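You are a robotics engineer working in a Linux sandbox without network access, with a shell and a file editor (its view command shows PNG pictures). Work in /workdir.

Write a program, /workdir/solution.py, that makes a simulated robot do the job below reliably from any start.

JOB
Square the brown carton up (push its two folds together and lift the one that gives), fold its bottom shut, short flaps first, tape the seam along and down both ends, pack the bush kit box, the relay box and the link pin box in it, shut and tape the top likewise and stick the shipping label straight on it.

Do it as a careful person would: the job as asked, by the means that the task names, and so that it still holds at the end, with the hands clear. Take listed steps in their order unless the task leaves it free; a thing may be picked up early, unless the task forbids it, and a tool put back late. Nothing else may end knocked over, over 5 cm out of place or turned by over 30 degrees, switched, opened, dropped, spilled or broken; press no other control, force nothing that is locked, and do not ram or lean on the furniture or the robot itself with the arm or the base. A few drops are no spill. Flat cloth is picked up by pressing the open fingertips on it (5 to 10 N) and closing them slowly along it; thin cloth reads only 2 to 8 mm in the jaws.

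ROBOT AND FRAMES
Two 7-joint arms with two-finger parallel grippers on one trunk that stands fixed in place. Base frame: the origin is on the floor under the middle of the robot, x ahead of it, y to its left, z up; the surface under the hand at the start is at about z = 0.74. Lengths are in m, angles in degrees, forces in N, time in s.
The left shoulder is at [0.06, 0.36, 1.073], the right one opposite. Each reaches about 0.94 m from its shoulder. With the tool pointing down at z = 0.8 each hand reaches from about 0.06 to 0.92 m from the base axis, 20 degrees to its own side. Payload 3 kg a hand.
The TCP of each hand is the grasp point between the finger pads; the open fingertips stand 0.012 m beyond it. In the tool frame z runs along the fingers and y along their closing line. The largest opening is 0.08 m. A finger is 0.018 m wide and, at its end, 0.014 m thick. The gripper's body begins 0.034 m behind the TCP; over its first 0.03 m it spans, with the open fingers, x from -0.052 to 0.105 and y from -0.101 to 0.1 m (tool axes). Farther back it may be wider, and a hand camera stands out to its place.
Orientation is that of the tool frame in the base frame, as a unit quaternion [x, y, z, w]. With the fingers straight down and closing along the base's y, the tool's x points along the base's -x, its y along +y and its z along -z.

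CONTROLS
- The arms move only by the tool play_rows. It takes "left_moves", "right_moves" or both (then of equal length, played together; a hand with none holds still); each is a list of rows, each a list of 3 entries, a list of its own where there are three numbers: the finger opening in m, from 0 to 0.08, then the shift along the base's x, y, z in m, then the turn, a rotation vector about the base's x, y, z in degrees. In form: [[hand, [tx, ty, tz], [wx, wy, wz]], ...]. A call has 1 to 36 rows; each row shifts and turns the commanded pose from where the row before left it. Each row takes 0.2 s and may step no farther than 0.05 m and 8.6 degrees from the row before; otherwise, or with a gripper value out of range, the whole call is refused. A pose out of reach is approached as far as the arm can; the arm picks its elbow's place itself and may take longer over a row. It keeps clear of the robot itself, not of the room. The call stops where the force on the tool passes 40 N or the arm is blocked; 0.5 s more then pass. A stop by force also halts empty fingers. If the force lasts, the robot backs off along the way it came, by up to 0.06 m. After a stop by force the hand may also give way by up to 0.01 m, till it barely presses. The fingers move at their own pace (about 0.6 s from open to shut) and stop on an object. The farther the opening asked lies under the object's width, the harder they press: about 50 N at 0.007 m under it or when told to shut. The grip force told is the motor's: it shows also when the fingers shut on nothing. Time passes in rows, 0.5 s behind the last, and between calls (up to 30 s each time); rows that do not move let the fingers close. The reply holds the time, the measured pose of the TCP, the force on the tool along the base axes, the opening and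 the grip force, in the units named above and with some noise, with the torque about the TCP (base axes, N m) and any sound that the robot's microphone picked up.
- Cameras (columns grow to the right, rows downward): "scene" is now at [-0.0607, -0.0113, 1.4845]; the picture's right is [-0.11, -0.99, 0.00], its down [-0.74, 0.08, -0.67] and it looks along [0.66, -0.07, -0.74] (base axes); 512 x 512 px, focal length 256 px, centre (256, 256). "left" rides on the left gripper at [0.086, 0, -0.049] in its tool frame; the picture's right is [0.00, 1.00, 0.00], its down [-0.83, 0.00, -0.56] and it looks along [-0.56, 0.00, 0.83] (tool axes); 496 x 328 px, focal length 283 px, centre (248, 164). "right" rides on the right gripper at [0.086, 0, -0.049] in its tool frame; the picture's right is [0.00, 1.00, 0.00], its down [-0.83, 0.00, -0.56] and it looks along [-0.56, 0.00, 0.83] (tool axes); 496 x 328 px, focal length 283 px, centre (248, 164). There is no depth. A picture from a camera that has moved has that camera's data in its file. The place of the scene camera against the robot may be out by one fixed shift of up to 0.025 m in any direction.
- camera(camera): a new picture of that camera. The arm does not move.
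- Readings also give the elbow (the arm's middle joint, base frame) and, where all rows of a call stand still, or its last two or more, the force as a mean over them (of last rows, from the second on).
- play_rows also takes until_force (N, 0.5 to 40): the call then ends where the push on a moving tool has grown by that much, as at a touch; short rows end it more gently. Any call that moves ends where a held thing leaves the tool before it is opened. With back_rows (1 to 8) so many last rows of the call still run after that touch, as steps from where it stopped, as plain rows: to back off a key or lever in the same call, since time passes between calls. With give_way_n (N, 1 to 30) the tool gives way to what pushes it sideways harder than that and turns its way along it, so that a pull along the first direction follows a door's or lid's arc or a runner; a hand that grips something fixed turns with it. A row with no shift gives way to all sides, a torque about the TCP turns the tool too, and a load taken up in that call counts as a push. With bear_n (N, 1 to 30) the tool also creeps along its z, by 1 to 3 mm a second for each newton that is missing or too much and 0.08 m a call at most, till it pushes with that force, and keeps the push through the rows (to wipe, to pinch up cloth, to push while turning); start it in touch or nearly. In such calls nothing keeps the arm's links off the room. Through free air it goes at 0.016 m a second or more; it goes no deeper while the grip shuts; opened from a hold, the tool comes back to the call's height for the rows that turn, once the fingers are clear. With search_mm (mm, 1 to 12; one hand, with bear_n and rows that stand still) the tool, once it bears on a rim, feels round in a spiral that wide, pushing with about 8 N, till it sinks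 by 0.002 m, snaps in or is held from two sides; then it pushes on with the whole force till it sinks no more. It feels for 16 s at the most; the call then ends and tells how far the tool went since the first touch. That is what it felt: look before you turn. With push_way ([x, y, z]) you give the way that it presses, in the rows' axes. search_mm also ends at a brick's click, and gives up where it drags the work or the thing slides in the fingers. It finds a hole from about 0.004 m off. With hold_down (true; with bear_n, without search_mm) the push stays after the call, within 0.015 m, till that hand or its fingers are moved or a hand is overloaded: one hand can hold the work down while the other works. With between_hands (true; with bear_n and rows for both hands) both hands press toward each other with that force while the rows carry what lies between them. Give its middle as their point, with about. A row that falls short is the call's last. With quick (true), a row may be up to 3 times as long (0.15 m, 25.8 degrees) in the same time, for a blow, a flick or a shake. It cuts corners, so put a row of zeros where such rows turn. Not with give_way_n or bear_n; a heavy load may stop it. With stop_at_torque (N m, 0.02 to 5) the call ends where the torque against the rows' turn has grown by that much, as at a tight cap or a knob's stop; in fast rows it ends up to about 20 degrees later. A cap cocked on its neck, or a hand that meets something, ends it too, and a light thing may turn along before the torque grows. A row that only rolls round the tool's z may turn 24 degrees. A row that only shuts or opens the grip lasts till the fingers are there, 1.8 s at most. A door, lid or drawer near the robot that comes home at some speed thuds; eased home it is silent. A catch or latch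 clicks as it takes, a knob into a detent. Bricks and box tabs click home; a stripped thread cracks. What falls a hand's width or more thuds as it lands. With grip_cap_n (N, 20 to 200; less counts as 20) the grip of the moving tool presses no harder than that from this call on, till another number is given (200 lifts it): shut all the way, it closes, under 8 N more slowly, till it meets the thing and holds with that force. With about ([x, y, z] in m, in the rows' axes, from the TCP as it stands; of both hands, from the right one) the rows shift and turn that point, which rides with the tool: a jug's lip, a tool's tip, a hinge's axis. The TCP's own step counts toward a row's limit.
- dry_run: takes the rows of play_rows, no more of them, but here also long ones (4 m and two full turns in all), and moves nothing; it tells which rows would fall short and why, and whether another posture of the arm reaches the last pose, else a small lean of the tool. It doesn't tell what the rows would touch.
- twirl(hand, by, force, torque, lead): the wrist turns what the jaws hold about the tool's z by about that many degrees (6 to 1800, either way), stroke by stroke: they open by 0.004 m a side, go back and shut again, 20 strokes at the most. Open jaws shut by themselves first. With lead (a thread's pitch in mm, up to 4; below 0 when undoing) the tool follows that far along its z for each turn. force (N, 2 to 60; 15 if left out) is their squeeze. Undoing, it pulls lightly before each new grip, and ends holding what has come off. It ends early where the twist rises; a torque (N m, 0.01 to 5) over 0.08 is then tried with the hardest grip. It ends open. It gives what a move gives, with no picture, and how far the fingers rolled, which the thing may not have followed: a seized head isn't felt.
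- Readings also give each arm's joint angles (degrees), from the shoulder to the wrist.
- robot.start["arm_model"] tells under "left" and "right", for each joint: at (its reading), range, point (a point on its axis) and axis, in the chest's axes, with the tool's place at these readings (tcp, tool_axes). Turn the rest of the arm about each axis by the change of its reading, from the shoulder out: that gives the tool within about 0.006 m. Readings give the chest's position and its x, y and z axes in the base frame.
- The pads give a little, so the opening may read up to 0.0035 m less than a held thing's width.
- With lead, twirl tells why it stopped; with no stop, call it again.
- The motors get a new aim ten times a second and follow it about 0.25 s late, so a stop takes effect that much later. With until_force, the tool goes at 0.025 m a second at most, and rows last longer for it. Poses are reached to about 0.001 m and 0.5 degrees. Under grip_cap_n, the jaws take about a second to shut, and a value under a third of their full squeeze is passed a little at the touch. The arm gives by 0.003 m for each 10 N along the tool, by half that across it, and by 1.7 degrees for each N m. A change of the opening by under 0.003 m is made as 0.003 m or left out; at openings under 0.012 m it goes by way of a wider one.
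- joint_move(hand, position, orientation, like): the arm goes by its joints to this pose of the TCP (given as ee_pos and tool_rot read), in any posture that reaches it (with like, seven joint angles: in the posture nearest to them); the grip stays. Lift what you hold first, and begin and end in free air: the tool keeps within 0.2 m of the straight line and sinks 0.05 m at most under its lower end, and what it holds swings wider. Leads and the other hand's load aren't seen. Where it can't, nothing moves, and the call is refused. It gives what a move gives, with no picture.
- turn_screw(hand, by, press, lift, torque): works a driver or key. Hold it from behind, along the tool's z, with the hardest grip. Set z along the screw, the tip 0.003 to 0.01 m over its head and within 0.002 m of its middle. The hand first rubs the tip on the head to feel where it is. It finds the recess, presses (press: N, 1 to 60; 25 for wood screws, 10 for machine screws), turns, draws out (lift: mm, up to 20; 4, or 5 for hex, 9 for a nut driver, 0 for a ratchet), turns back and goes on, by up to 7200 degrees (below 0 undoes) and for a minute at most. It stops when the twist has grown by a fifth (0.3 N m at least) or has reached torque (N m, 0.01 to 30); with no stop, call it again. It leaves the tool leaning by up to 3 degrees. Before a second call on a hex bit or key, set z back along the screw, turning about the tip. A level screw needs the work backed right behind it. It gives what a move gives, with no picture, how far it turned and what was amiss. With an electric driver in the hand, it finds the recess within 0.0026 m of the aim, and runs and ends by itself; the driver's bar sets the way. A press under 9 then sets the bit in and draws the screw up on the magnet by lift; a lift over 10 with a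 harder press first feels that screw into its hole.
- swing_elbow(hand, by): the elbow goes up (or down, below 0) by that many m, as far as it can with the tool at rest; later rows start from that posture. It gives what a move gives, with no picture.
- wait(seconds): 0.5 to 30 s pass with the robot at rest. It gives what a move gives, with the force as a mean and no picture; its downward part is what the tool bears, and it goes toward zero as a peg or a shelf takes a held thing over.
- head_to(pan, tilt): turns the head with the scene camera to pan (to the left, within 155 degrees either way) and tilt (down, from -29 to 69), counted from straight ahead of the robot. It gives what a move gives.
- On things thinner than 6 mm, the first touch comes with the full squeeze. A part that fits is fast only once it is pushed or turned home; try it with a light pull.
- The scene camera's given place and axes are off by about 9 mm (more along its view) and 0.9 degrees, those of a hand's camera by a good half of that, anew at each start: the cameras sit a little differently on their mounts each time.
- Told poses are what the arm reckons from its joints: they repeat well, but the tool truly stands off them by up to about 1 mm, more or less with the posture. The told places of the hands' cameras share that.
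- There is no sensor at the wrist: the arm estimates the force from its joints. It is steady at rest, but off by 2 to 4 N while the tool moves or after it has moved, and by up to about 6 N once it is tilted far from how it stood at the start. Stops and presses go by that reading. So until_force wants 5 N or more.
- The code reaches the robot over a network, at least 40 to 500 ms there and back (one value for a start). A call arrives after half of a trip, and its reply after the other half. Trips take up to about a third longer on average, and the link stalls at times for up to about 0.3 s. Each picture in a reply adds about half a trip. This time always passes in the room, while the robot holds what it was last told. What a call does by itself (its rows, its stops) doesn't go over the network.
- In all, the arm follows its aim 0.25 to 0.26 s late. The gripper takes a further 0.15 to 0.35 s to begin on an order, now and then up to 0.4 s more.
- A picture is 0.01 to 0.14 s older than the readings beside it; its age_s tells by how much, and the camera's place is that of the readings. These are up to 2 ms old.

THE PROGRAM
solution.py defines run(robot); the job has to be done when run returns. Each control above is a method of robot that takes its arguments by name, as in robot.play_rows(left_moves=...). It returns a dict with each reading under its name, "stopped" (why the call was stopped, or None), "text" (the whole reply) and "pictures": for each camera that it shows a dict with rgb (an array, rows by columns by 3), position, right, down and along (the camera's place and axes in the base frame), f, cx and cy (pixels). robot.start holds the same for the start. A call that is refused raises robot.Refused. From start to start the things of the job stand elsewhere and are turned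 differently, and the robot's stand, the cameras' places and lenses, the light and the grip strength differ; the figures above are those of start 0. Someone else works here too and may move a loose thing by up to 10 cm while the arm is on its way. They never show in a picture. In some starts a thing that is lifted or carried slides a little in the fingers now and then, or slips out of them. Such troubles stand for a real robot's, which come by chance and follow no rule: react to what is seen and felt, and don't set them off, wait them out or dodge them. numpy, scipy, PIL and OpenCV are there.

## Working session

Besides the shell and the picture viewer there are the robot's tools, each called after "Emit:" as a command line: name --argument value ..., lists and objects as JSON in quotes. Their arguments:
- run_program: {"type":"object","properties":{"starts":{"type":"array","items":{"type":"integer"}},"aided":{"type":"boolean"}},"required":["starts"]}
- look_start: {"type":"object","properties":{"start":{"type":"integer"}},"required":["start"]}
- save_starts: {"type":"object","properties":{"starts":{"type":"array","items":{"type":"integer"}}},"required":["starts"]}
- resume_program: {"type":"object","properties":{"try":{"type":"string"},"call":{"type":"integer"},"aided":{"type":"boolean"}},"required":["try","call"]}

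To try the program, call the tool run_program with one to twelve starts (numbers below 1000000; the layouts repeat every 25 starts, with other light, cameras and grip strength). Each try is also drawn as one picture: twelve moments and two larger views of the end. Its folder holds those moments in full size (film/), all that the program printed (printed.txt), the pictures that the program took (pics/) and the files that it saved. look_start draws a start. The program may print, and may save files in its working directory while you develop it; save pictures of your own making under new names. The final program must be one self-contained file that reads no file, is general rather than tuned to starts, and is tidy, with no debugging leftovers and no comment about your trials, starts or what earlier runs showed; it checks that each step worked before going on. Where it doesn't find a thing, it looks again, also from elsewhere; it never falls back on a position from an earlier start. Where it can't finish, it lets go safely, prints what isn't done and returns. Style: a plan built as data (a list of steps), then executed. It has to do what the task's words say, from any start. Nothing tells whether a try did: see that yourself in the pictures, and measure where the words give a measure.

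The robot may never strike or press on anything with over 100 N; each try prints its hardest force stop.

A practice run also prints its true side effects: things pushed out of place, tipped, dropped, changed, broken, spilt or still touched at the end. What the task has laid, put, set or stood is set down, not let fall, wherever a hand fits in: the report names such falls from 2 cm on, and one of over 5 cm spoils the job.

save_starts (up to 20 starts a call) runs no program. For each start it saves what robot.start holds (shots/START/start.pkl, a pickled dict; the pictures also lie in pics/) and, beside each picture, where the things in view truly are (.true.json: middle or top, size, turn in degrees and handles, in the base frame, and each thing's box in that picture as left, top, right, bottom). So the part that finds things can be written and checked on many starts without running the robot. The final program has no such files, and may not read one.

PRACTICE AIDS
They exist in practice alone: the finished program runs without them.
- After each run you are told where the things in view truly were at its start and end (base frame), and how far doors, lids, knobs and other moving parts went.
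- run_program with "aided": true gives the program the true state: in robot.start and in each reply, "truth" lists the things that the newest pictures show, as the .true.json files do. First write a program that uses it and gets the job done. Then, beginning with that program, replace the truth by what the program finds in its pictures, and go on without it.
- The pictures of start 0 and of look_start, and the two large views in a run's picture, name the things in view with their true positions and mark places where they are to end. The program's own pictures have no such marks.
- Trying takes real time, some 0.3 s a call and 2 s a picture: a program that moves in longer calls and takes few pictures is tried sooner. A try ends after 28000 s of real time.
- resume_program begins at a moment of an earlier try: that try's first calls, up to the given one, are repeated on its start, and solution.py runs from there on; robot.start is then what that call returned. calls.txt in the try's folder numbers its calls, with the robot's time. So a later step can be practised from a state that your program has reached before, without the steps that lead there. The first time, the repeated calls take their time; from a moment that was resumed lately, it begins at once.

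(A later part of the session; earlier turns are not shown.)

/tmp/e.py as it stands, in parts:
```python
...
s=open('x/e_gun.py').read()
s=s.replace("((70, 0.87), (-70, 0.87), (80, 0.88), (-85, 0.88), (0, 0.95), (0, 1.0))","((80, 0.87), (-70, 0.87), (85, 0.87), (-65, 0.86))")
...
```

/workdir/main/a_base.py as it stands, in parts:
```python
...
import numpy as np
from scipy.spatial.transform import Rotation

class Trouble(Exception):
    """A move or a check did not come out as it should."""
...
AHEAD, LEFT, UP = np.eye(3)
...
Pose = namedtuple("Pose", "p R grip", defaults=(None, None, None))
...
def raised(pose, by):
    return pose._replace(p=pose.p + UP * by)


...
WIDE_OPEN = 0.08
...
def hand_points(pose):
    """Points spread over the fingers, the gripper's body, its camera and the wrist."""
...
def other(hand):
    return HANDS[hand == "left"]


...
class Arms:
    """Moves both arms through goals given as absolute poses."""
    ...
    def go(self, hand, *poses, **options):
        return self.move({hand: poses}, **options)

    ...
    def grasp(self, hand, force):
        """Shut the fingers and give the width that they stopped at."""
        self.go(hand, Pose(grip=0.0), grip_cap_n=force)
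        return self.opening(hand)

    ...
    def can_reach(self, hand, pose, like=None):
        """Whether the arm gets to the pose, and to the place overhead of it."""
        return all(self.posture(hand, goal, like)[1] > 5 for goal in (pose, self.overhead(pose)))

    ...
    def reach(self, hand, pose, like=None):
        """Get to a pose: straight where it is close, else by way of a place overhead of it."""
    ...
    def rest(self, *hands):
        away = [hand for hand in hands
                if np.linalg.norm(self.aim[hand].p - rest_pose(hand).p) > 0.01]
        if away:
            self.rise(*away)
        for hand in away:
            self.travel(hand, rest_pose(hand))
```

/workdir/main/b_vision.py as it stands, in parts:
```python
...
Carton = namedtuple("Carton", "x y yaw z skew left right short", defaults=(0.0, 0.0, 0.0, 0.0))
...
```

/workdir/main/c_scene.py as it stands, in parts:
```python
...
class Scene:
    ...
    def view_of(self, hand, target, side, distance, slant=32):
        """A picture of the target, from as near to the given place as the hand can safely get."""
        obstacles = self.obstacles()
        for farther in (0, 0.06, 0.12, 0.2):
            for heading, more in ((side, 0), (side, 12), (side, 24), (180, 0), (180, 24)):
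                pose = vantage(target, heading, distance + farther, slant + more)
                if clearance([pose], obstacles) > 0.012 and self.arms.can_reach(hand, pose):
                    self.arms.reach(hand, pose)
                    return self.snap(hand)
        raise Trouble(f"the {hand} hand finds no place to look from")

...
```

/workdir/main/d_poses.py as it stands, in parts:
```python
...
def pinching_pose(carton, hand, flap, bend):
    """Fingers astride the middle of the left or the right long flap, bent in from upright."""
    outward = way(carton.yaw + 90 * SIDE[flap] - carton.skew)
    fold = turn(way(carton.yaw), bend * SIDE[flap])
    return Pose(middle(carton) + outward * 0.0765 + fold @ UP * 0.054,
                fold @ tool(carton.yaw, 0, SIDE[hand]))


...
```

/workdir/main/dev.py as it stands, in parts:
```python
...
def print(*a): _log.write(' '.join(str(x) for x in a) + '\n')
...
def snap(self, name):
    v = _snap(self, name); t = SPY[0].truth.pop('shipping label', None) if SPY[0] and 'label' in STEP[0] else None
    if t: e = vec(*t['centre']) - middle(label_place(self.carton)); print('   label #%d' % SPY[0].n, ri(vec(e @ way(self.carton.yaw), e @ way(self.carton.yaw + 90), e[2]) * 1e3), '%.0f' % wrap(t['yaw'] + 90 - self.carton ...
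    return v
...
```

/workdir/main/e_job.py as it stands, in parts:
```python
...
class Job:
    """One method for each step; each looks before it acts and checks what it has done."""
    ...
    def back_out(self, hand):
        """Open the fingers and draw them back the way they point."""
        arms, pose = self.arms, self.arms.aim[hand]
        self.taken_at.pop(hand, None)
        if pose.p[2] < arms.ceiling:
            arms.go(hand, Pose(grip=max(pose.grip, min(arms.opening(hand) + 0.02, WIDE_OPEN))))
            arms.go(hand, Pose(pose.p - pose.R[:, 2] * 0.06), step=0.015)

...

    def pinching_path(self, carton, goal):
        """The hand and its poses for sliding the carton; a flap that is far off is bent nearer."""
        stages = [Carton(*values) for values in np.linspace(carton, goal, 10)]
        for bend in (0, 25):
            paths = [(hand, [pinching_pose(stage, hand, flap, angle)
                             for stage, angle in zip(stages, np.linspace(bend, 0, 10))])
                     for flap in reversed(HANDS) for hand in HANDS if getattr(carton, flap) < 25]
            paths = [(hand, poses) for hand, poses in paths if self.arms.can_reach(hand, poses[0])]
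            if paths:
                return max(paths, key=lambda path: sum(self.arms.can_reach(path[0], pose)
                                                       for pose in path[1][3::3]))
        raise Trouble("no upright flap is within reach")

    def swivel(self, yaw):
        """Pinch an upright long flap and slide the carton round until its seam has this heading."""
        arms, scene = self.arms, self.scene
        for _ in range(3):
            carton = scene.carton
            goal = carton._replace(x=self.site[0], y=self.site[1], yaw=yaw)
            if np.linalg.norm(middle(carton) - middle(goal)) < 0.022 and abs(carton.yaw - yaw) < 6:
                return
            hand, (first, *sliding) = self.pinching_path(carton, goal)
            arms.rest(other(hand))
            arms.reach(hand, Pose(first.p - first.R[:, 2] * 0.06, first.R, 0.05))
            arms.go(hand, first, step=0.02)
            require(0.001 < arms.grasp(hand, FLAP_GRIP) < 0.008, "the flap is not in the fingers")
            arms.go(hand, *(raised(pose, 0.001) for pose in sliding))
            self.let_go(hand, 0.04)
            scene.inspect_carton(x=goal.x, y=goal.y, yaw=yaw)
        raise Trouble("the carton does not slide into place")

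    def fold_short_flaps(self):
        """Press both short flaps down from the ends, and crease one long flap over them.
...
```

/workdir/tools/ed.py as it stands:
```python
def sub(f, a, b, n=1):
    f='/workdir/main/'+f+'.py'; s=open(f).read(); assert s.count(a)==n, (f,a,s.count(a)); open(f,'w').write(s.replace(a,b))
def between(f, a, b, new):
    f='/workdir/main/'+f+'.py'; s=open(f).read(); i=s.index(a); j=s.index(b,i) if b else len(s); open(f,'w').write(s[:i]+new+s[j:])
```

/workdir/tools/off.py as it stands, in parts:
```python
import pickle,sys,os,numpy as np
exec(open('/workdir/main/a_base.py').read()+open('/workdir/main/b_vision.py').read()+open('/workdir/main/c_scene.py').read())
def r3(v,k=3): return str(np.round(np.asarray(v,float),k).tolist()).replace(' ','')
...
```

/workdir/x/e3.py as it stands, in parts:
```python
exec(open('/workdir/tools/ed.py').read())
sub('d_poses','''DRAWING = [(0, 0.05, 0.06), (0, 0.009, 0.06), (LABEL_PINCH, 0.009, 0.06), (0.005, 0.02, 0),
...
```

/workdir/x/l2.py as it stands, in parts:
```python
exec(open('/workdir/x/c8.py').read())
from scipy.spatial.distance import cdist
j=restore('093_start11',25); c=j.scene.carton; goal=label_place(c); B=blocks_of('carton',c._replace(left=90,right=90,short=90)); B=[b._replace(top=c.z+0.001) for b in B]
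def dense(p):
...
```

Emit:
run_program --starts '[10,17]' --aided true

```text
start 10: the program ran to its end; ended at 887 s after 471 calls; force stops 0; side effects: none; picture: runs/103_start10/film.png
truly, at the start (base frame, m): bush kit box middle [0.65, -0.236, 0.758], turned -101.0 degrees; brown carton inside top [0.669, 0.137, 0.818], turned -101.0 degrees; relay box middle [0.551, 0.264, 0.758], turned -89.0 degrees; link pin box middle [0.85, 0.27, 0.755], turned -7.0 degrees; shipping label middle [0.884, -0.195, 0.815], turned -68.0 degrees; brown carton left bottom flap middle [0.636, 0.178, 0.748], turned to 0.0 degrees (shut 90.0, open 0.0); brown carton front bottom flap middle [0.625, 0.145, 0.742], turned to 0.0 degrees (shut 90.0, open 0.0); brown carton left wall middle [0.719, 0.163, 0.748], turned to 2.0 degrees (shut 90.0, open 0.0); brown carton right wall middle [0.679, -0.054, 0.744], turned to 2.0 degrees (shut 90.0, open 0.0); brown carton right top flap middle [0.763, -0.069, 0.744], turned to -0.0 degrees (shut 90.0, open 0.0); brown carton back bottom flap middle [0.598, -0.003, 0.751], turned to 0.0 degrees (shut 90.0, open 0.0); brown carton back wall middle [0.685, -0.019, 0.751], turned to 178.0 degrees (shut 90.0, open 0.0); brown carton back top flap middle [0.773, -0.035, 0.751], turned to 0.0 degrees (shut 90.0, open 0.0); label feeder middle [0.908, -0.185, 0.777], turned -68.0 degrees; red tape gun middle [0.717, 0.443, 0.769], turned 4.0 degrees; brown carton left top flap middle [0.803, 0.147, 0.748], turned to 0.0 degrees (shut 90.0, open 0.0)
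truly, at the end (base frame, m): brown carton middle [0.695, 0.131, 0.742], turned -105.0 degrees; bush kit box middle [0.66, -0.51, 0.758], turned -90.0 degrees; brown carton inside top [0.652, 0.143, 0.818], turned -105.0 degrees; relay box middle [0.66, 0.585, 0.758], turned -180.0 degrees; link pin box middle [0.76, 0.63, 0.755], turned -90.0 degrees; shipping label middle [0.884, -0.195, 0.815], turned -68.0 degrees; red tape gun middle [0.712, 0.438, 0.769], turned 8.0 degrees
truly, parts that move: brown carton left bottom flap turns from 90 (shut) to 0 (open) degrees: 0 at the start, -0.3 to 0.5 on the way, -0.3 at the end; brown carton front bottom flap turns from 90 (shut) to 0 (open) degrees: 0 at the start, -0.1 to 0.2 on the way, 0.2 at the end; brown carton left wall turns from 90 (shut) to 0 (open) degrees: 2 at the start, 2 to 2 on the way, 2 at the end; brown carton right wall turns from 90 (shut) to 0 (open) degrees: 2 at the start, 2 to 2 on the way, 2 at the end; brown carton right top flap turns from 90 (shut) to 0 (open) degrees: -0 at the start, -0 to 0.2 on the way, 0.1 at the end; brown carton back bottom flap turns from 90 (shut) to 0 (open) degrees: 0 at the start, 0 to 0.1 on the way, 0.1 at the end; brown carton back wall turns from 90 (shut) to 0 (open) degrees: 178 at the start, 178 to 178 on the way, 178 at the end; brown carton back top flap turns from 90 (shut) to 0 (open) degrees: 0 at the start, 0 to 0.3 on the way, 0.3 at the end

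start 17: the program ran to its end; ended at 665 s after 328 calls; force stops 0; side effects: none; picture: runs/103_start17/film.png
truly, at the start (base frame, m): brown carton middle [0.716, 0.057, 0.742], turned -90.0 degrees; bush kit box middle [0.608, -0.267, 0.758], turned -138.0 degrees; brown carton inside top [0.671, 0.057, 0.818], turned -90.0 degrees; relay box middle [0.615, 0.211, 0.758], turned -13.0 degrees; link pin box middle [0.726, 0.241, 0.755], turned 6.0 degrees; shipping label middle [0.842, -0.3, 0.815], turned -104.0 degrees; red tape gun middle [0.729, 0.367, 0.769], turned -3.0 degrees; brown carton back bottom flap middle [0.626, -0.093, 0.751], turned to 0.0 degrees (shut 90.0, open 0.0); brown carton back wall middle [0.715, -0.093, 0.751], turned to 178.0 degrees (shut 90.0, open 0.0); brown carton left bottom flap middle [0.631, 0.092, 0.748], turned to 0.0 degrees (shut 90.0, open 0.0); brown carton left wall middle [0.716, 0.092, 0.748], turned to 2.0 degrees (shut 90.0, open 0.0); brown carton front bottom flap middle [0.627, 0.057, 0.742], turned to 0.0 degrees (shut 90.0, open 0.0); brown carton back top flap middle [0.804, -0.094, 0.751], turned to 0.0 degrees (shut 90.0, open 0.0); brown carton left top flap middle [0.801, 0.091, 0.748], turned to 0.0 degrees (shut 90.0, open 0.0); brown carton front top flap middle [0.805, 0.056, 0.742], turned to 0.0 degrees (shut 90.0, open 0.0); label feeder middle [0.868, -0.306, 0.777], turned -104.0 degrees
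truly, at the end (base frame, m): brown carton middle [0.716, 0.057, 0.742], turned -90.0 degrees; bush kit box middle [0.66, -0.553, 0.758], turned -90.0 degrees; brown carton inside top [0.671, 0.057, 0.818], turned -90.0 degrees; relay box middle [0.66, 0.54, 0.758], turned 0.0 degrees; link pin box middle [0.782, 0.553, 0.755], turned 115.0 degrees; shipping label middle [0.842, -0.3, 0.815], turned -104.0 degrees; red tape gun middle [0.729, 0.368, 0.769], turned -3.0 degrees
truly, parts that move: brown carton back bottom flap turns from 90 (shut) to 0 (open) degrees: 0 at the start, 0 to 0 on the way, 0 at the end; brown carton back wall turns from 90 (shut) to 0 (open) degrees: 178 at the start, 178 to 178 on the way, 178 at the end; brown carton left bottom flap turns from 90 (shut) to 0 (open) degrees: 0 at the start, 0 to 0 on the way, 0 at the end; brown carton left wall turns from 90 (shut) to 0 (open) degrees: 2 at the start, 2 to 2 on the way, 2 at the end; brown carton front bottom flap turns from 90 (shut) to 0 (open) degrees: 0 at the start, 0 to 0 on the way, 0 at the end; brown carton back top flap turns from 90 (shut) to 0 (open) degrees: 0 at the start, 0 to 0 on the way, 0 at the end; brown carton left top flap turns from 90 (shut) to 0 (open) degrees: 0 at the start, 0 to 0 on the way, 0 at the end; brown carton front top flap turns from 90 (shut) to 0 (open) degrees: 0 at the start, 0 to 0 on the way, 0 at the end
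```

```bash
cd /workdir && for d in runs/103*; do echo $d; sed -n '/^dropped/,$p' $d/log.txt | grep -v "held tape\|fit tape" | cut -c1-150 | head -40; done
```

```text
runs/103_start10
dropped 80 #91 ([0.671, 0.26, 0.786], 14.0, 88, 0.758)
   fit gun's handle [0.588,0.24] 14.4 q0.72 
   handle [0.588,0.24,14.4,0.759,-6.713]
   down -6 mm [0,-1,-5]
Could not put the tape gun back: the tape gun does not sit in the fingers as it should
   down -4 mm [1,-2,-2]
after #206 ([0.713, 0.44, 0.769], 6.0, 0, 0.769)
dropped -70 #219 ([0.647, 0.314, 0.788], 19.0, 90, 0.767)
   fit gun's handle [0.564,0.287] 19.3 q0.77 
   handle [0.564,0.287,19.271,0.77,-23.042]
   down -6 mm [0,-2,-4]
   down -6 mm [2,-1,-3]
after #312 ([0.716, 0.443, 0.769], 5.0, 0, 0.769)
dropped 85 #325 ([0.676, 0.272, 0.786], 5.0, 89, 0.758)
   fit gun's handle [0.59,0.265] 5.8 q0.68 
   handle [0.59,0.265,5.76,0.759,-7.253]
   down -6 mm [0,-1,-6]
   down 0 mm [1,-1,-3]
after #436 ([0.718, 0.444, 0.769], 5.0, 0, 0.769)
dropped -65 #449 None
   down -6 mm [0,-1,0]
after #471 ([0.712, 0.438, 0.769], 8.0, 0, 0.769)
runs/103_start17
dropped 80 #93 ([0.743, 0.34, 0.769], 5.0, 0, 0.769)
   down -0 mm [3,1,-4]
after #115 ([0.729, 0.368, 0.769], -3.0, 0, 0.769)
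dropped -70 #129 None
   down -0 mm [2,1,-3]
after #151 ([0.729, 0.368, 0.769], -3.0, 0, 0.769)
dropped 85 #165 None
   fit gun's handle [0.686,0.263] 14.6 q0.76 
   handle [0.686,0.263,14.611,0.759,-6.299]
   down -7 mm [2,-1,-5]
   down 0 mm [2,0,-4]
after #292 ([0.729, 0.369, 0.769], -3.0, 0, 0.769)
dropped -65 #306 None
   down -0 mm [1,1,-3]
after #328 ([0.729, 0.368, 0.769], -3.0, 0, 0.769)
```

```bash
cd /workdir && cat > x/e_far.py <<'EOF'
_done = set()
def far_fold(job):
    Job.fold_short_flaps(job); arms, scene = job.arms, job.scene; c = scene.carton
    if c.z in _done: return
    _done.add(c.z); goal = c._replace(x=0.76 if c.z > 0.9 else 0.775, yaw=93)
    poses = [pinching_pose(Carton(*v), 'left', 'right', b) for v, b in zip(np.linspace(c, goal, 6), np.linspace(0, 25, 6))]
    arms.rest('right'); arms.reach('left', raised(poses[0], 0.06)._replace(grip=0.05)); arms.go('left', poses[0], step=0.02); arms.grasp('left', 50)
    arms.go('left', *[raised(p, 0.001) for p in poses[1:]], step=0.01); job.back_out('left')
    raise Trouble('harness moved the carton')
PLAN = [s._replace(action=far_fold) if s.action is Job.fold_short_flaps else s for s in PLAN]
EOF
tools/B extra=x/e_far.py tries=10
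```

```text
(no output)
```

Emit:
run_program --starts '[16,11,14]' --aided true

```text
start 16: the program ran to its end; ended at 992 s after 516 calls; force stops 1, the hardest at 45 N; side effects: none; picture: runs/104_start16/film.png
truly, at the start (base frame, m): bush kit box middle [0.735, -0.394, 0.758], turned -83.0 degrees; brown carton inside top [0.675, 0.036, 0.818], turned -96.0 degrees; relay box middle [0.577, 0.172, 0.758], turned 173.0 degrees; link pin box middle [0.806, 0.227, 0.755], turned -13.0 degrees; shipping label middle [0.84, -0.272, 0.815], turned -110.0 degrees; brown carton back bottom flap middle [0.614, -0.108, 0.751], turned to 0.0 degrees (shut 90.0, open 0.0); brown carton back wall middle [0.703, -0.118, 0.751], turned to 178.0 degrees (shut 90.0, open 0.0); brown carton back top flap middle [0.791, -0.128, 0.751], turned to 0.0 degrees (shut 90.0, open 0.0); label feeder middle [0.864, -0.281, 0.777], turned -110.0 degrees; brown carton front bottom flap middle [0.631, 0.041, 0.742], turned to 0.0 degrees (shut 90.0, open 0.0); brown carton left bottom flap middle [0.638, 0.075, 0.748], turned to 0.0 degrees (shut 90.0, open 0.0); brown carton left wall middle [0.723, 0.066, 0.748], turned to 2.0 degrees (shut 90.0, open 0.0); brown carton front top flap middle [0.807, 0.021, 0.742], turned to 0.0 degrees (shut 90.0, open 0.0); brown carton left top flap middle [0.807, 0.057, 0.748], turned to 0.0 degrees (shut 90.0, open 0.0)
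truly, at the end (base frame, m): brown carton middle [0.851, 0.034, 0.792], turned -87.0 degrees; link pin box middle [0.795, 0.032, 0.794], turned -176.0 degrees; shipping label middle [0.84, -0.272, 0.815], turned -110.0 degrees; brown carton back top flap middle [0.719, 0.029, 0.875], turned to 34.0 degrees (shut 90.0, open 0.0); brown carton left top flap middle [0.77, 0.105, 0.842], turned to 85.7 degrees (shut 90.0, open 0.0); brown carton right top flap middle [0.778, -0.043, 0.843], turned to 84.6 degrees (shut 90.0, open 0.0); brown carton front top flap middle [0.847, 0.034, 0.881], turned to 5.7 degrees (shut 90.0, open 0.0); brown carton left wall middle [0.768, 0.143, 0.792], turned to 90.3 degrees (shut 90.0, open 0.0); brown carton back wall middle [0.697, 0.027, 0.792], turned to 89.7 degrees (shut 90.0, open 0.0); brown carton right wall middle [0.78, -0.081, 0.792], turned to 90.3 degrees (shut 90.0, open 0.0); brown carton right bottom flap middle [0.778, -0.043, 0.745], turned to 89.7 degrees (shut 90.0, open 0.0); red tape gun middle [0.768, 0.391, 0.769], turned -10.0 degrees
truly, parts that move: brown carton back bottom flap turns from 90 (shut) to 0 (open) degrees: 0 at the start, -1.4 to 90.3 on the way, 90 at the end; brown carton back wall turns from 90 (shut) to 0 (open) degrees: 178 at the start, 45 to 178 on the way, 89.7 at the end; brown carton back top flap turns from 90 (shut) to 0 (open) degrees: 0 at the start, -46.2 to 57.4 on the way, 34 at the end; brown carton front bottom flap turns from 90 (shut) to 0 (open) degrees: 0 at the start, -1.5 to 90.3 on the way, 90 at the end; brown carton left bottom flap turns from 90 (shut) to 0 (open) degrees: 0 at the start, 0 to 96.1 on the way, 89.7 at the end; brown carton left wall turns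 from 90 (shut) to 0 (open) degrees: 2 at the start, 2 to 135 on the way, 90.3 at the end; brown carton front top flap turns from 90 (shut) to 0 (open) degrees: 0 at the start, -45.7 to 23.2 on the way, 5.7 at the end; brown carton left top flap turns from 90 (shut) to 0 (open) degrees: 0 at the start, -0.9 to 94.7 on the way, 85.7 at the end

start 11: the program ran to its end; ended at 1058 s after 498 calls; force stops 1, the hardest at 49 N; side effects: none; picture: runs/104_start11/film.png
truly, at the start (base frame, m): bush kit box middle [0.699, -0.332, 0.758], turned -84.0 degrees; brown carton inside top [0.692, 0.015, 0.818], turned -102.0 degrees; relay box middle [0.581, 0.205, 0.758], turned 148.0 degrees; link pin box middle [0.75, 0.209, 0.755], turned -11.0 degrees; shipping label middle [0.881, -0.242, 0.815], turned -116.0 degrees; brown carton left bottom flap middle [0.66, 0.058, 0.748], turned to 0.0 degrees (shut 90.0, open 0.0); brown carton right bottom flap middle [0.613, -0.158, 0.744], turned to -0.0 degrees (shut 90.0, open 0.0); brown carton front bottom flap middle [0.649, 0.024, 0.742], turned to 0.0 degrees (shut 90.0, open 0.0); brown carton back bottom flap middle [0.617, -0.122, 0.751], turned to 0.0 degrees (shut 90.0, open 0.0); brown carton left wall middle [0.743, 0.039, 0.748], turned to 2.0 degrees (shut 90.0, open 0.0); brown carton back wall middle [0.704, -0.141, 0.751], turned to 178.0 degrees (shut 90.0, open 0.0); red tape gun middle [0.742, 0.353, 0.769], turned -4.0 degrees; brown carton back top flap middle [0.791, -0.16, 0.751], turned to 0.0 degrees (shut 90.0, open 0.0); brown carton left top flap middle [0.826, 0.021, 0.748], turned to 0.0 degrees (shut 90.0, open 0.0)
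truly, at the end (base frame, m): brown carton middle [0.845, 0.037, 0.792], turned -87.0 degrees; link pin box middle [0.785, 0.034, 0.794], turned -177.0 degrees; shipping label middle [0.881, -0.242, 0.815], turned -116.0 degrees; brown carton back top flap middle [0.714, 0.032, 0.874], turned to 35.0 degrees (shut 90.0, open 0.0); brown carton left top flap middle [0.764, 0.107, 0.841], turned to 86.5 degrees (shut 90.0, open 0.0); brown carton right top flap middle [0.773, -0.04, 0.843], turned to 84.1 degrees (shut 90.0, open 0.0); brown carton front top flap middle [0.845, 0.037, 0.881], turned to 0.8 degrees (shut 90.0, open 0.0); brown carton left wall middle [0.762, 0.145, 0.792], turned to 90.8 degrees (shut 90.0, open 0.0); brown carton back wall middle [0.692, 0.031, 0.792], turned to 89.2 degrees (shut 90.0, open 0.0); brown carton right wall middle [0.774, -0.078, 0.792], turned to 90.8 degrees (shut 90.0, open 0.0); red tape gun middle [0.74, 0.351, 0.769], turned -3.0 degrees; brown carton right bottom flap middle [0.773, -0.04, 0.745], turned to 89.7 degrees (shut 90.0, open 0.0)
truly, parts that move: brown carton left bottom flap turns from 90 (shut) to 0 (open) degrees: 0 at the start, 0 to 95.3 on the way, 89.7 at the end; brown carton right bottom flap turns from 90 (shut) to 0 (open) degrees: -0 at the start, -0 to 93.2 on the way, 89.7 at the end; brown carton front bottom flap turns from 90 (shut) to 0 (open) degrees: 0 at the start, -0.7 to 90.3 on the way, 90 at the end; brown carton back bottom flap turns from 90 (shut) to 0 (open) degrees: 0 at the start, -0.7 to 90.3 on the way, 90 at the end; brown carton left wall turns from 90 (shut) to 0 (open) degrees: 2 at the start, 2 to 135 on the way, 90.8 at the end; brown carton back wall turns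 from 90 (shut) to 0 (open) degrees: 178 at the start, 45 to 178 on the way, 89.2 at the end; brown carton back top flap turns from 90 (shut) to 0 (open) degrees: 0 at the start, -46.2 to 56.3 on the way, 35 at the end; brown carton left top flap turns from 90 (shut) to 0 (open) degrees: 0 at the start, 0 to 94.3 on the way, 86.5 at the end

start 14: the program ran to its end; ended at 1164 s after 548 calls; force stops 1, the hardest at 48 N; side effects: none; picture: runs/104_start14/film.png
truly, at the start (base frame, m): bush kit box middle [0.631, -0.22, 0.758], turned 0.0 degrees; brown carton inside top [0.665, 0.096, 0.818], turned -94.0 degrees; relay box middle [0.64, 0.273, 0.758], turned -93.0 degrees; link pin box middle [0.842, 0.286, 0.755], turned -177.0 degrees; shipping label middle [0.748, -0.279, 0.815], turned -71.0 degrees; brown carton back wall middle [0.698, -0.056, 0.751], turned to 178.0 degrees (shut 90.0, open 0.0); label feeder middle [0.772, -0.27, 0.777], turned -71.0 degrees; brown carton back bottom flap middle [0.61, -0.05, 0.751], turned to 0.0 degrees (shut 90.0, open 0.0); brown carton back top flap middle [0.787, -0.063, 0.751], turned to 0.0 degrees (shut 90.0, open 0.0); brown carton left bottom flap middle [0.627, 0.134, 0.748], turned to 0.0 degrees (shut 90.0, open 0.0); brown carton front bottom flap middle [0.62, 0.099, 0.742], turned to 0.0 degrees (shut 90.0, open 0.0); brown carton left wall middle [0.712, 0.128, 0.748], turned to 2.0 degrees (shut 90.0, open 0.0); brown carton front top flap middle [0.798, 0.087, 0.742], turned to 0.0 degrees (shut 90.0, open 0.0); brown carton left top flap middle [0.796, 0.122, 0.748], turned to 0.0 degrees (shut 90.0, open 0.0); red tape gun middle [0.801, 0.457, 0.769], turned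 -8.0 degrees
truly, at the end (base frame, m): brown carton middle [0.855, 0.045, 0.792], turned -89.0 degrees; link pin box middle [0.807, 0.043, 0.794], turned 2.0 degrees; shipping label middle [0.748, -0.279, 0.815], turned -71.0 degrees; brown carton back top flap middle [0.724, 0.042, 0.874], turned to 35.7 degrees (shut 90.0, open 0.0); brown carton left top flap middle [0.776, 0.117, 0.842], turned to 85.5 degrees (shut 90.0, open 0.0); brown carton right top flap middle [0.781, -0.031, 0.842], turned to 85.2 degrees (shut 90.0, open 0.0); brown carton front top flap middle [0.853, 0.045, 0.881], turned to 3.0 degrees (shut 90.0, open 0.0); brown carton left wall middle [0.775, 0.155, 0.792], turned to 90.0 degrees (shut 90.0, open 0.0); brown carton back wall middle [0.702, 0.041, 0.792], turned to 89.9 degrees (shut 90.0, open 0.0); brown carton right wall middle [0.781, -0.069, 0.792], turned to 90.0 degrees (shut 90.0, open 0.0); brown carton right bottom flap middle [0.781, -0.03, 0.745], turned to 89.7 degrees (shut 90.0, open 0.0); label feeder middle [0.772, -0.27, 0.777], turned -71.0 degrees
truly, parts that move: brown carton back wall turns from 90 (shut) to 0 (open) degrees: 178 at the start, 45 to 178 on the way, 89.9 at the end; brown carton back bottom flap turns from 90 (shut) to 0 (open) degrees: 0 at the start, -0.2 to 90.3 on the way, 90 at the end; brown carton back top flap turns from 90 (shut) to 0 (open) degrees: 0 at the start, -45.4 to 56.7 on the way, 35.7 at the end; brown carton left bottom flap turns from 90 (shut) to 0 (open) degrees: 0 at the start, 0 to 95.8 on the way, 89.7 at the end; brown carton front bottom flap turns from 90 (shut) to 0 (open) degrees: 0 at the start, 0 to 90.3 on the way, 90 at the end; brown carton left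 wall turns from 90 (shut) to 0 (open) degrees: 2 at the start, 2 to 135 on the way, 90 at the end; brown carton front top flap turns from 90 (shut) to 0 (open) degrees: 0 at the start, -45.8 to 23.2 on the way, 3 at the end; brown carton left top flap turns from 90 (shut) to 0 (open) degrees: 0 at the start, 0 to 94.2 on the way, 85.5 at the end
```

```bash
cd /workdir && tools/S 104 20; grep -h "held label" runs/104*/log.txt
```

```text
== 104_start11 site [0.66,0.03] table [0.525,0.655,-0.65] [0.98,0.093,-0.164]
  [6] TROUBLE #141 harness moved the carton @ far_fold:2221
  [16] held link pin box [-1.2,1.5,-5.6] [0.0,-4.9] q0.79
  [19] TROUBLE #421 harness moved the carton @ far_fold:2221
  [18] #436 STOP row 1 (left hand): the force on the tool passed its limit at 49 N (the readings [0,1,4] [-2,3,2]
  [18] TROUBLE #436 row 1 (left hand): the force on the tool passed its limit at 49 N (the readings are from after the stop);  @ swivel:1654,grasp:284
  [18] REFUSED joint_move it found no way there; nothing moved
  [18] REFUSED joint_move it found no way there; nothing moved
  [18] REFUSED joint_move it found no way there; nothing moved
  [18] REFUSED joint_move it found no way there; nothing moved
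  [18] REFUSED joint_move it found no way there; nothing moved
  [18] REFUSED joint_move it found no way there; nothing moved
  [18] REFUSED joint_move it found no way there; nothing moved
  [18] REFUSED joint_move it found no way there; nothing moved
  [18] REFUSED joint_move it found no way there; nothing moved
  [18] REFUSED joint_move it found no way there; nothing moved
  [18] REFUSED joint_move it found no way there; nothing moved
  [18] REFUSED joint_move it found no way there; nothing moved
  [18] REFUSED joint_move it found no way there; nothing moved
  [18] REFUSED joint_move it found no way there; nothing moved
  [18] GAVE UP
  [18] end #498 t1057 real 807
  tape .08 .15 .19 .16 | down 1 0 5 -0 -1 -3 33 | [] | fits 47
== 104_start14 site [0.65,0.04] table [0.525,0.7,-0.6] [0.977,0.065,-1.433]
  [6] TROUBLE #150 harness moved the carton @ far_fold:2221
  [14] TROUBLE #329 the relay box is not in the fingers @ pack:1912,pick_up:1356
  [16] held link pin box [-1.6,-0.3,-7.9] [0.0,-6.0] q0.84
  [19] TROUBLE #471 harness moved the carton @ far_fold:2221
  [18] #486 STOP row 1 (left hand): the force on the tool passed its limit at 48 N (the readings [0,-2,0] [2,1,0]
  [18] TROUBLE #486 row 1 (left hand): the force on the tool passed its limit at 48 N (the readings are from after the stop);  @ swivel:1654,grasp:284
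  [18] REFUSED joint_move it found no way there; nothing moved
  [18] REFUSED joint_move it found no way there; nothing moved
  [18] REFUSED joint_move it found no way there; nothing moved
  [18] REFUSED joint_move it found no way there; nothing moved
  [18] REFUSED joint_move it found no way there; nothing moved
  [18] REFUSED joint_move it found no way there; nothing moved
  [18] REFUSED joint_move it found no way there; nothing moved
  [18] REFUSED joint_move it found no way there; nothing moved
  [18] REFUSED joint_move it found no way there; nothing moved
  [18] REFUSED joint_move it found no way there; nothing moved
  [18] REFUSED joint_move it found no way there; nothing moved
  [18] REFUSED joint_move it found no way there; nothing moved
  [18] REFUSED joint_move it found no way there; nothing moved
  [18] GAVE UP
  [18] end #548 t1164 real 878
  tape .07 .15 .19 .16 | down 0 -0 -0 0 0 -3 -3 32 | [] | fits 48
== 104_start16 site [0.66,0.03] table [0.53,0.645,-0.655] [0.991,-0.002,6.925]
  [6] TROUBLE #155 harness moved the carton @ far_fold:2221
  [16] held link pin box [-0.5,1.0,-5.1] [0.0,-5.7] q0.85
  [19] TROUBLE #439 harness moved the carton @ far_fold:2221
  [18] #454 STOP row 1 (left hand): the force on the tool passed its limit at 45 N (the readings [0,0,8] [-1,-1,-1]
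  [18] TROUBLE #454 row 1 (left hand): the force on the tool passed its limit at 45 N (the readings are from after the stop);  @ swivel:1654,grasp:284
  [18] REFUSED joint_move it found no way there; nothing moved
  [18] REFUSED joint_move it found no way there; nothing moved
  [18] REFUSED joint_move it found no way there; nothing moved
  [18] REFUSED joint_move it found no way there; nothing moved
  [18] REFUSED joint_move it found no way there; nothing moved
  [18] REFUSED joint_move it found no way there; nothing moved
  [18] REFUSED joint_move it found no way there; nothing moved
  [18] REFUSED joint_move it found no way there; nothing moved
  [18] REFUSED joint_move it found no way there; nothing moved
  [18] REFUSED joint_move it found no way there; nothing moved
  [18] REFUSED joint_move it found no way there; nothing moved
  [18] REFUSED joint_move it found no way there; nothing moved
  [18] REFUSED joint_move it found no way there; nothing moved
  [18] REFUSED joint_move it found no way there; nothing moved
  [18] GAVE UP
  [18] end #516 t992 real 767
  tape .08 .16 .19 .16 | down -0 -0 1 1 -2 -3 32 | [] | fits 47
```

```bash
cd /workdir && sed -n '/TROUBLE #439/,$p' runs/104_start16/log.txt | grep -v "REFUSED" | cut -c1-210 | awk '!/fit carton/ || n++<2' | head -24; sed -n '452,475p' runs/104_start16/calls.txt | tr '\n' ';'; python - <<'EOF'
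import cv2,glob,numpy as np
f=sorted(glob.glob('/workdir/runs/104_start16/film/*'))
print([x.split('/')[-1] for x in f][-4:])
ims=[cv2.imread(x) for x in f[-2:]]
cv2.imwrite('/workdir/view/a.png',np.hstack(ims))
EOF
```

```text
   TROUBLE #439 harness moved the carton @ far_fold:2221
Could not fold the short top flaps: harness moved the carton
   fit carton [0.6222,0.0258] 92.6 z0.844 [-2,46,-31,81] q0.12 | true [0.771,0.03,0.748] -87 b:90,90,89,89 t:4,36,86,84 w90
   fit carton [0.7716,0.0329] 93.0 z0.844 [0,38,6,90] q0.72 | true [0.771,0.03,0.748] -87 b:90,90,89,89 t:4,36,86,84 w90
[18] turn the carton's ends to the hands #449 t905 real 721
   #454 STOP stopped in row 1 (left hand): the force on the tool passed its limit at 45 N (the readings [0,0,8] [-1,-1,-1]
   TROUBLE #454 stopped in row 1 (left hand): the force on the tool passed its limit at 45 N (the readings are from after the stop); the commanded pose is now the measured one @ swivel:1654,grasp:284
Could not turn the carton's ends to the hands: stopped in row 1 (left hand): the force on the tool passed its limit at 45 N (the readings are from after the stop); the commanded pose is now the measured one
Could not get clear: the right arm finds no way: it found no way there; nothing moved
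Could not get clear: the right arm finds no way: it found no way there; nothing moved
Could not get clear: the right arm finds no way: it found no way there; nothing moved
Could not get clear: the right arm finds no way: it found no way there; nothing moved
Could not get clear: the right arm finds no way: it found no way there; nothing moved
Could not get clear: the right arm finds no way: it found no way there; nothing moved
GAVE UP
end #516 t992 real 767
452 915.5 s play_rows;453 916.7 s play_rows;454 918.0 s play_rows;455 919.8 s play_rows;456 921.4 s play_rows;457 922.8 s play_rows;458 925.3 s joint_move;459 927.9 s joint_move;460 930.2 s play_rows;461 930.3 s camera;462 932.9 s joint_move;463 934.1 s joint_move;464 936.0 s joint_move;465 937.7 s joint_move;466 940.2 s joint_move;467 941.8 s play_rows;468 941.9 s camera;469 943.6 s joint_move;470 944.9 s joint_move;471 947.5 s joint_move;472 949.9 s joint_move;473 952.5 s joint_move;474 954.0 s play_rows;475 954.1 s camera;['08_586s.png', '09_730s.png', '10_857s.png', '11_992s.png']
```

View /workdir/view/a.png

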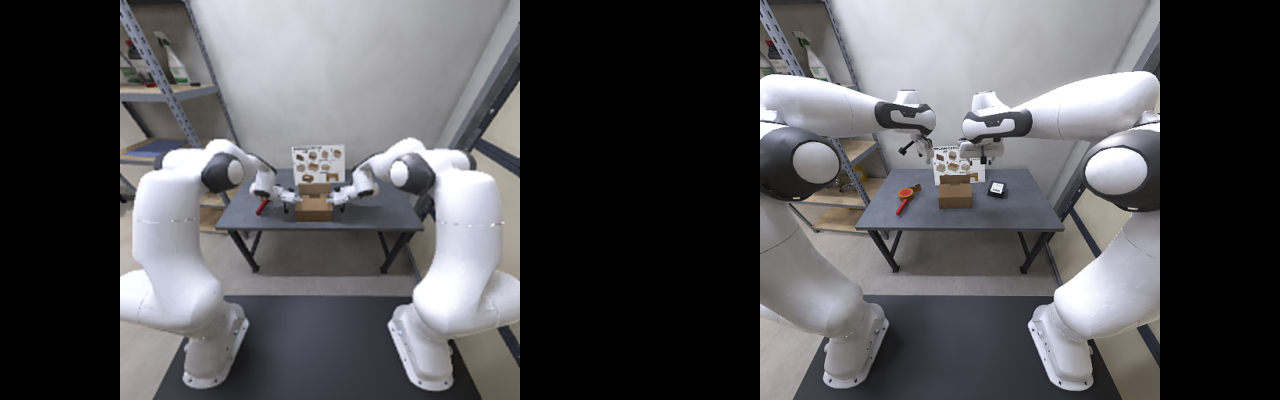

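```bash
cd /workdir && cat > /tmp/e.py <<'EOF'
exec(open('tools/ed.py').read())
sub('d_poses','fold @ UP * 0.054,','fold @ UP * 0.063,')
sub('e_job','''            arms.reach(hand, Pose(first.p - first.R[:, 2] * 0.06, first.R, 0.05))
''','''            arms.reach(hand, Pose(first.p - first.R[:, 2] * 0.05, first.R, opening))
''')
sub('e_job','''            hand, (first, *sliding) = self.pinching_path(carton, goal)
''','''            opening, hand, (first, *sliding) = self.pinching_path(carton, goal)
''')
between('e_job','    def pinching_path','    def swivel','''    def pinching_path(self, carton, goal):
        """The opening, hand and poses for sliding the carton; a far flap is bent toward the arm."""
        stages = [Carton(*values) for values in np.linspace(carton, goal, 10)]
        for bend, opening in ((0, 0.05), (14, 0.07), (25, WIDE_OPEN)):
            paths = [(hand, [pinching_pose(stage, hand, flap, angle)
                             for stage, angle in zip(stages, np.linspace(bend, 0, 10))])
                     for flap in reversed(HANDS) for hand in HANDS if getattr(carton, flap) < 25]
            paths = [(hand, poses) for hand, poses in paths if self.arms.can_reach(hand, poses[0])]
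            if paths:
                return opening, *max(paths, key=lambda path: sum(self.arms.can_reach(path[0], pose)
                                                                 for pose in path[1][3::3]))
        raise Trouble("no upright flap is within reach")

''')
sub('c_scene','''                    self.arms.reach(hand, pose)
                    return self.snap(hand)
''','''                    self.arms.make_way(other(hand), pose)
                    self.arms.reach(hand, pose)
                    return self.snap(hand)
''')
s=open('main/a_base.py').read().rstrip('\n')+'''

    def make_way(self, hand, pose):
        """Rest a hand if it is close to a pose that the other hand is to take."""
        if cdist(hand_points(self.aim[hand]), hand_points(pose)).min() < 0.05:
            self.rest(hand)
'''
s=s.replace("from scipy.spatial.transform","from scipy.spatial.distance import cdist\nfrom scipy.spatial.transform")
open('main/a_base.py','w').write(s)
open('main/dev.py','a').write('''_make_way = Arms.make_way
def make_way(self, hand, pose):
    d = cdist(hand_points(self.aim[hand]), hand_points(pose)).min()
    if d < 0.1: print('   hands %.3f apart' % d)
    _make_way(self, hand, pose)
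Arms.make_way = make_way
''')
EOF
python /tmp/e.py; sed -i 's/x=0.76 if c.z > 0.9 else 0.775/x=0.745 if c.z > 0.9 else 0.775/' x/e_far.py; tools/B extra=x/e_far.py tries=10
```

```text
(no output)
```

Emit:
run_program --starts '[16,11,14,22]' --aided true

```text
start 16: the program ran to its end; ended at 1278 s after 621 calls; force stops 1, the hardest at 40 N; side effects: none; picture: runs/105_start16/film.png
truly, at the start (base frame, m): bush kit box middle [0.735, -0.394, 0.758], turned -83.0 degrees; brown carton inside top [0.675, 0.036, 0.818], turned -96.0 degrees; relay box middle [0.577, 0.172, 0.758], turned 173.0 degrees; link pin box middle [0.806, 0.227, 0.755], turned -13.0 degrees; shipping label middle [0.84, -0.272, 0.815], turned -110.0 degrees; brown carton back bottom flap middle [0.614, -0.108, 0.751], turned to 0.0 degrees (shut 90.0, open 0.0); brown carton back wall middle [0.703, -0.118, 0.751], turned to 178.0 degrees (shut 90.0, open 0.0); brown carton back top flap middle [0.791, -0.128, 0.751], turned to 0.0 degrees (shut 90.0, open 0.0); label feeder middle [0.864, -0.281, 0.777], turned -110.0 degrees; brown carton front bottom flap middle [0.631, 0.041, 0.742], turned to 0.0 degrees (shut 90.0, open 0.0); brown carton left bottom flap middle [0.638, 0.075, 0.748], turned to 0.0 degrees (shut 90.0, open 0.0); brown carton left wall middle [0.723, 0.066, 0.748], turned to 2.0 degrees (shut 90.0, open 0.0); brown carton front top flap middle [0.807, 0.021, 0.742], turned to 0.0 degrees (shut 90.0, open 0.0); brown carton left top flap middle [0.807, 0.057, 0.748], turned to 0.0 degrees (shut 90.0, open 0.0)
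truly, at the end (base frame, m): brown carton middle [0.693, -0.04, 0.792], turned -155.0 degrees; shipping label middle [0.643, 0.061, 0.845], turned -65.0 degrees; red tape gun middle [0.769, 0.392, 0.769], turned -10.0 degrees
truly, parts that move: brown carton back bottom flap turns from 90 (shut) to 0 (open) degrees: 0 at the start, -2 to 90.3 on the way, 90 at the end; brown carton back wall turns from 90 (shut) to 0 (open) degrees: 178 at the start, 45 to 178 on the way, 89.5 at the end; brown carton back top flap turns from 90 (shut) to 0 (open) degrees: 0 at the start, -45.8 to 90.3 on the way, 90.2 at the end; brown carton front bottom flap turns from 90 (shut) to 0 (open) degrees: 0 at the start, -1.9 to 90.3 on the way, 90 at the end; brown carton left bottom flap turns from 90 (shut) to 0 (open) degrees: 0 at the start, 0 to 95.3 on the way, 89.7 at the end; brown carton left wall turns from 90 (shut) to 0 (open) degrees: 2 at the start, 2 to 135 on the way, 90.5 at the end; brown carton front top flap turns from 90 (shut) to 0 (open) degrees: 0 at the start, -46 to 90.3 on the way, 90.2 at the end; brown carton left top flap turns from 90 (shut) to 0 (open) degrees: 0 at the start, 0 to 95 on the way, 89.9 at the end

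start 11: the program ran to its end; ended at 1363 s after 602 calls; force stops 0; side effects: none; picture: runs/105_start11/film.png
truly, at the start (base frame, m): bush kit box middle [0.699, -0.332, 0.758], turned -84.0 degrees; brown carton inside top [0.692, 0.015, 0.818], turned -102.0 degrees; relay box middle [0.581, 0.205, 0.758], turned 148.0 degrees; link pin box middle [0.75, 0.209, 0.755], turned -11.0 degrees; shipping label middle [0.881, -0.242, 0.815], turned -116.0 degrees; brown carton left bottom flap middle [0.66, 0.058, 0.748], turned to 0.0 degrees (shut 90.0, open 0.0); brown carton right bottom flap middle [0.613, -0.158, 0.744], turned to -0.0 degrees (shut 90.0, open 0.0); brown carton front bottom flap middle [0.649, 0.024, 0.742], turned to 0.0 degrees (shut 90.0, open 0.0); brown carton back bottom flap middle [0.617, -0.122, 0.751], turned to 0.0 degrees (shut 90.0, open 0.0); brown carton left wall middle [0.743, 0.039, 0.748], turned to 2.0 degrees (shut 90.0, open 0.0); brown carton back wall middle [0.704, -0.141, 0.751], turned to 178.0 degrees (shut 90.0, open 0.0); red tape gun middle [0.742, 0.353, 0.769], turned -4.0 degrees; brown carton back top flap middle [0.791, -0.16, 0.751], turned to 0.0 degrees (shut 90.0, open 0.0); brown carton left top flap middle [0.826, 0.021, 0.748], turned to 0.0 degrees (shut 90.0, open 0.0)
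truly, at the end (base frame, m): brown carton middle [0.693, -0.037, 0.792], turned -155.0 degrees; shipping label middle [0.64, 0.061, 0.845], turned -66.0 degrees; red tape gun middle [0.741, 0.352, 0.769], turned -3.0 degrees
truly, parts that move: brown carton left bottom flap turns from 90 (shut) to 0 (open) degrees: 0 at the start, 0 to 94.9 on the way, 89.7 at the end; brown carton right bottom flap turns from 90 (shut) to 0 (open) degrees: -0 at the start, -0 to 94 on the way, 89.7 at the end; brown carton front bottom flap turns from 90 (shut) to 0 (open) degrees: 0 at the start, 0 to 90.3 on the way, 90 at the end; brown carton back bottom flap turns from 90 (shut) to 0 (open) degrees: 0 at the start, -0.6 to 90.3 on the way, 90 at the end; brown carton left wall turns from 90 (shut) to 0 (open) degrees: 2 at the start, 2 to 135 on the way, 89.2 at the end; brown carton back wall turns from 90 (shut) to 0 (open) degrees: 178 at the start, 45 to 178 on the way, 90.8 at the end; brown carton back top flap turns from 90 (shut) to 0 (open) degrees: 0 at the start, -46 to 90.3 on the way, 90.2 at the end; brown carton left top flap turns from 90 (shut) to 0 (open) degrees: 0 at the start, 0 to 94.4 on the way, 89.9 at the end

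start 14: the program ran to its end; ended at 1527 s after 689 calls; force stops 2, the hardest at 58 N; side effects: none; picture: runs/105_start14/film.png
truly, at the start (base frame, m): bush kit box middle [0.631, -0.22, 0.758], turned 0.0 degrees; brown carton inside top [0.665, 0.096, 0.818], turned -94.0 degrees; relay box middle [0.64, 0.273, 0.758], turned -93.0 degrees; link pin box middle [0.842, 0.286, 0.755], turned -177.0 degrees; shipping label middle [0.748, -0.279, 0.815], turned -71.0 degrees; brown carton back wall middle [0.698, -0.056, 0.751], turned to 178.0 degrees (shut 90.0, open 0.0); label feeder middle [0.772, -0.27, 0.777], turned -71.0 degrees; brown carton back bottom flap middle [0.61, -0.05, 0.751], turned to 0.0 degrees (shut 90.0, open 0.0); brown carton back top flap middle [0.787, -0.063, 0.751], turned to 0.0 degrees (shut 90.0, open 0.0); brown carton left bottom flap middle [0.627, 0.134, 0.748], turned to 0.0 degrees (shut 90.0, open 0.0); brown carton front bottom flap middle [0.62, 0.099, 0.742], turned to 0.0 degrees (shut 90.0, open 0.0); brown carton left wall middle [0.712, 0.128, 0.748], turned to 2.0 degrees (shut 90.0, open 0.0); brown carton front top flap middle [0.798, 0.087, 0.742], turned to 0.0 degrees (shut 90.0, open 0.0); brown carton left top flap middle [0.796, 0.122, 0.748], turned to 0.0 degrees (shut 90.0, open 0.0); red tape gun middle [0.801, 0.457, 0.769], turned -8.0 degrees
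truly, at the end (base frame, m): brown carton middle [0.682, -0.027, 0.792], turned -155.0 degrees; shipping label middle [0.632, 0.073, 0.845], turned -64.0 degrees
truly, parts that move: brown carton back wall turns from 90 (shut) to 0 (open) degrees: 178 at the start, 45 to 178 on the way, 89.3 at the end; brown carton back bottom flap turns from 90 (shut) to 0 (open) degrees: 0 at the start, -0.3 to 90.3 on the way, 90 at the end; brown carton back top flap turns from 90 (shut) to 0 (open) degrees: 0 at the start, -46.1 to 90.3 on the way, 90.2 at the end; brown carton left bottom flap turns from 90 (shut) to 0 (open) degrees: 0 at the start, 0 to 95.3 on the way, 89.7 at the end; brown carton front bottom flap turns from 90 (shut) to 0 (open) degrees: 0 at the start, 0 to 90.3 on the way, 90 at the end; brown carton left wall turns from 90 (shut) to 0 (open) degrees: 2 at the start, 2 to 135 on the way, 90.7 at the end; brown carton front top flap turns from 90 (shut) to 0 (open) degrees: 0 at the start, -46 to 90.3 on the way, 90.2 at the end; brown carton left top flap turns from 90 (shut) to 0 (open) degrees: 0 at the start, 0 to 94.9 on the way, 89.9 at the end

start 22: the program ran to its end; ended at 1644 s after 679 calls; force stops 0; side effects: none; picture: runs/105_start22/film.png
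truly, at the start (base frame, m): brown carton middle [0.683, -0.033, 0.742], turned -81.0 degrees; bush kit box middle [0.716, -0.427, 0.758], turned -54.0 degrees; brown carton inside top [0.639, -0.04, 0.818], turned -81.0 degrees; relay box middle [0.602, 0.194, 0.758], turned -74.0 degrees; link pin box middle [0.824, 0.216, 0.755], turned 179.0 degrees; shipping label middle [0.878, -0.311, 0.815], turned -116.0 degrees; brown carton back bottom flap middle [0.618, -0.195, 0.751], turned to 0.0 degrees (shut 90.0, open 0.0); brown carton right bottom flap middle [0.628, -0.229, 0.744], turned to -0.0 degrees (shut 90.0, open 0.0); red tape gun middle [0.73, 0.364, 0.769], turned 13.0 degrees; brown carton back wall middle [0.706, -0.181, 0.751], turned to 178.0 degrees (shut 90.0, open 0.0); brown carton left bottom flap middle [0.593, -0.012, 0.748], turned to 0.0 degrees (shut 90.0, open 0.0); brown carton front bottom flap middle [0.595, -0.047, 0.742], turned to 0.0 degrees (shut 90.0, open 0.0); brown carton left wall middle [0.677, 0.002, 0.748], turned to 2.0 degrees (shut 90.0, open 0.0); brown carton left top flap middle [0.761, 0.015, 0.748], turned to 0.0 degrees (shut 90.0, open 0.0); brown carton back top flap middle [0.794, -0.167, 0.751], turned to 0.0 degrees (shut 90.0, open 0.0)
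truly, at the end (base frame, m): brown carton middle [0.671, -0.034, 0.792], turned -155.0 degrees; shipping label middle [0.621, 0.064, 0.845], turned -65.0 degrees; red tape gun middle [0.731, 0.366, 0.769], turned 13.0 degrees
truly, parts that move: brown carton back bottom flap turns from 90 (shut) to 0 (open) degrees: 0 at the start, -1.4 to 90.3 on the way, 90 at the end; brown carton right bottom flap turns from 90 (shut) to 0 (open) degrees: -0 at the start, -0 to 93.9 on the way, 89.7 at the end; brown carton back wall turns from 90 (shut) to 0 (open) degrees: 178 at the start, 45 to 178 on the way, 89.4 at the end; brown carton left bottom flap turns from 90 (shut) to 0 (open) degrees: 0 at the start, 0 to 95 on the way, 89.7 at the end; brown carton front bottom flap turns from 90 (shut) to 0 (open) degrees: 0 at the start, -1.4 to 90.3 on the way, 90 at the end; brown carton left wall turns from 90 (shut) to 0 (open) degrees: 2 at the start, 2 to 135 on the way, 90.6 at the end; brown carton left top flap turns from 90 (shut) to 0 (open) degrees: 0 at the start, -0.1 to 95.2 on the way, 89.9 at the end; brown carton back top flap turns from 90 (shut) to 0 (open) degrees: 0 at the start, -46.4 to 90.3 on the way, 90.2 at the end
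```

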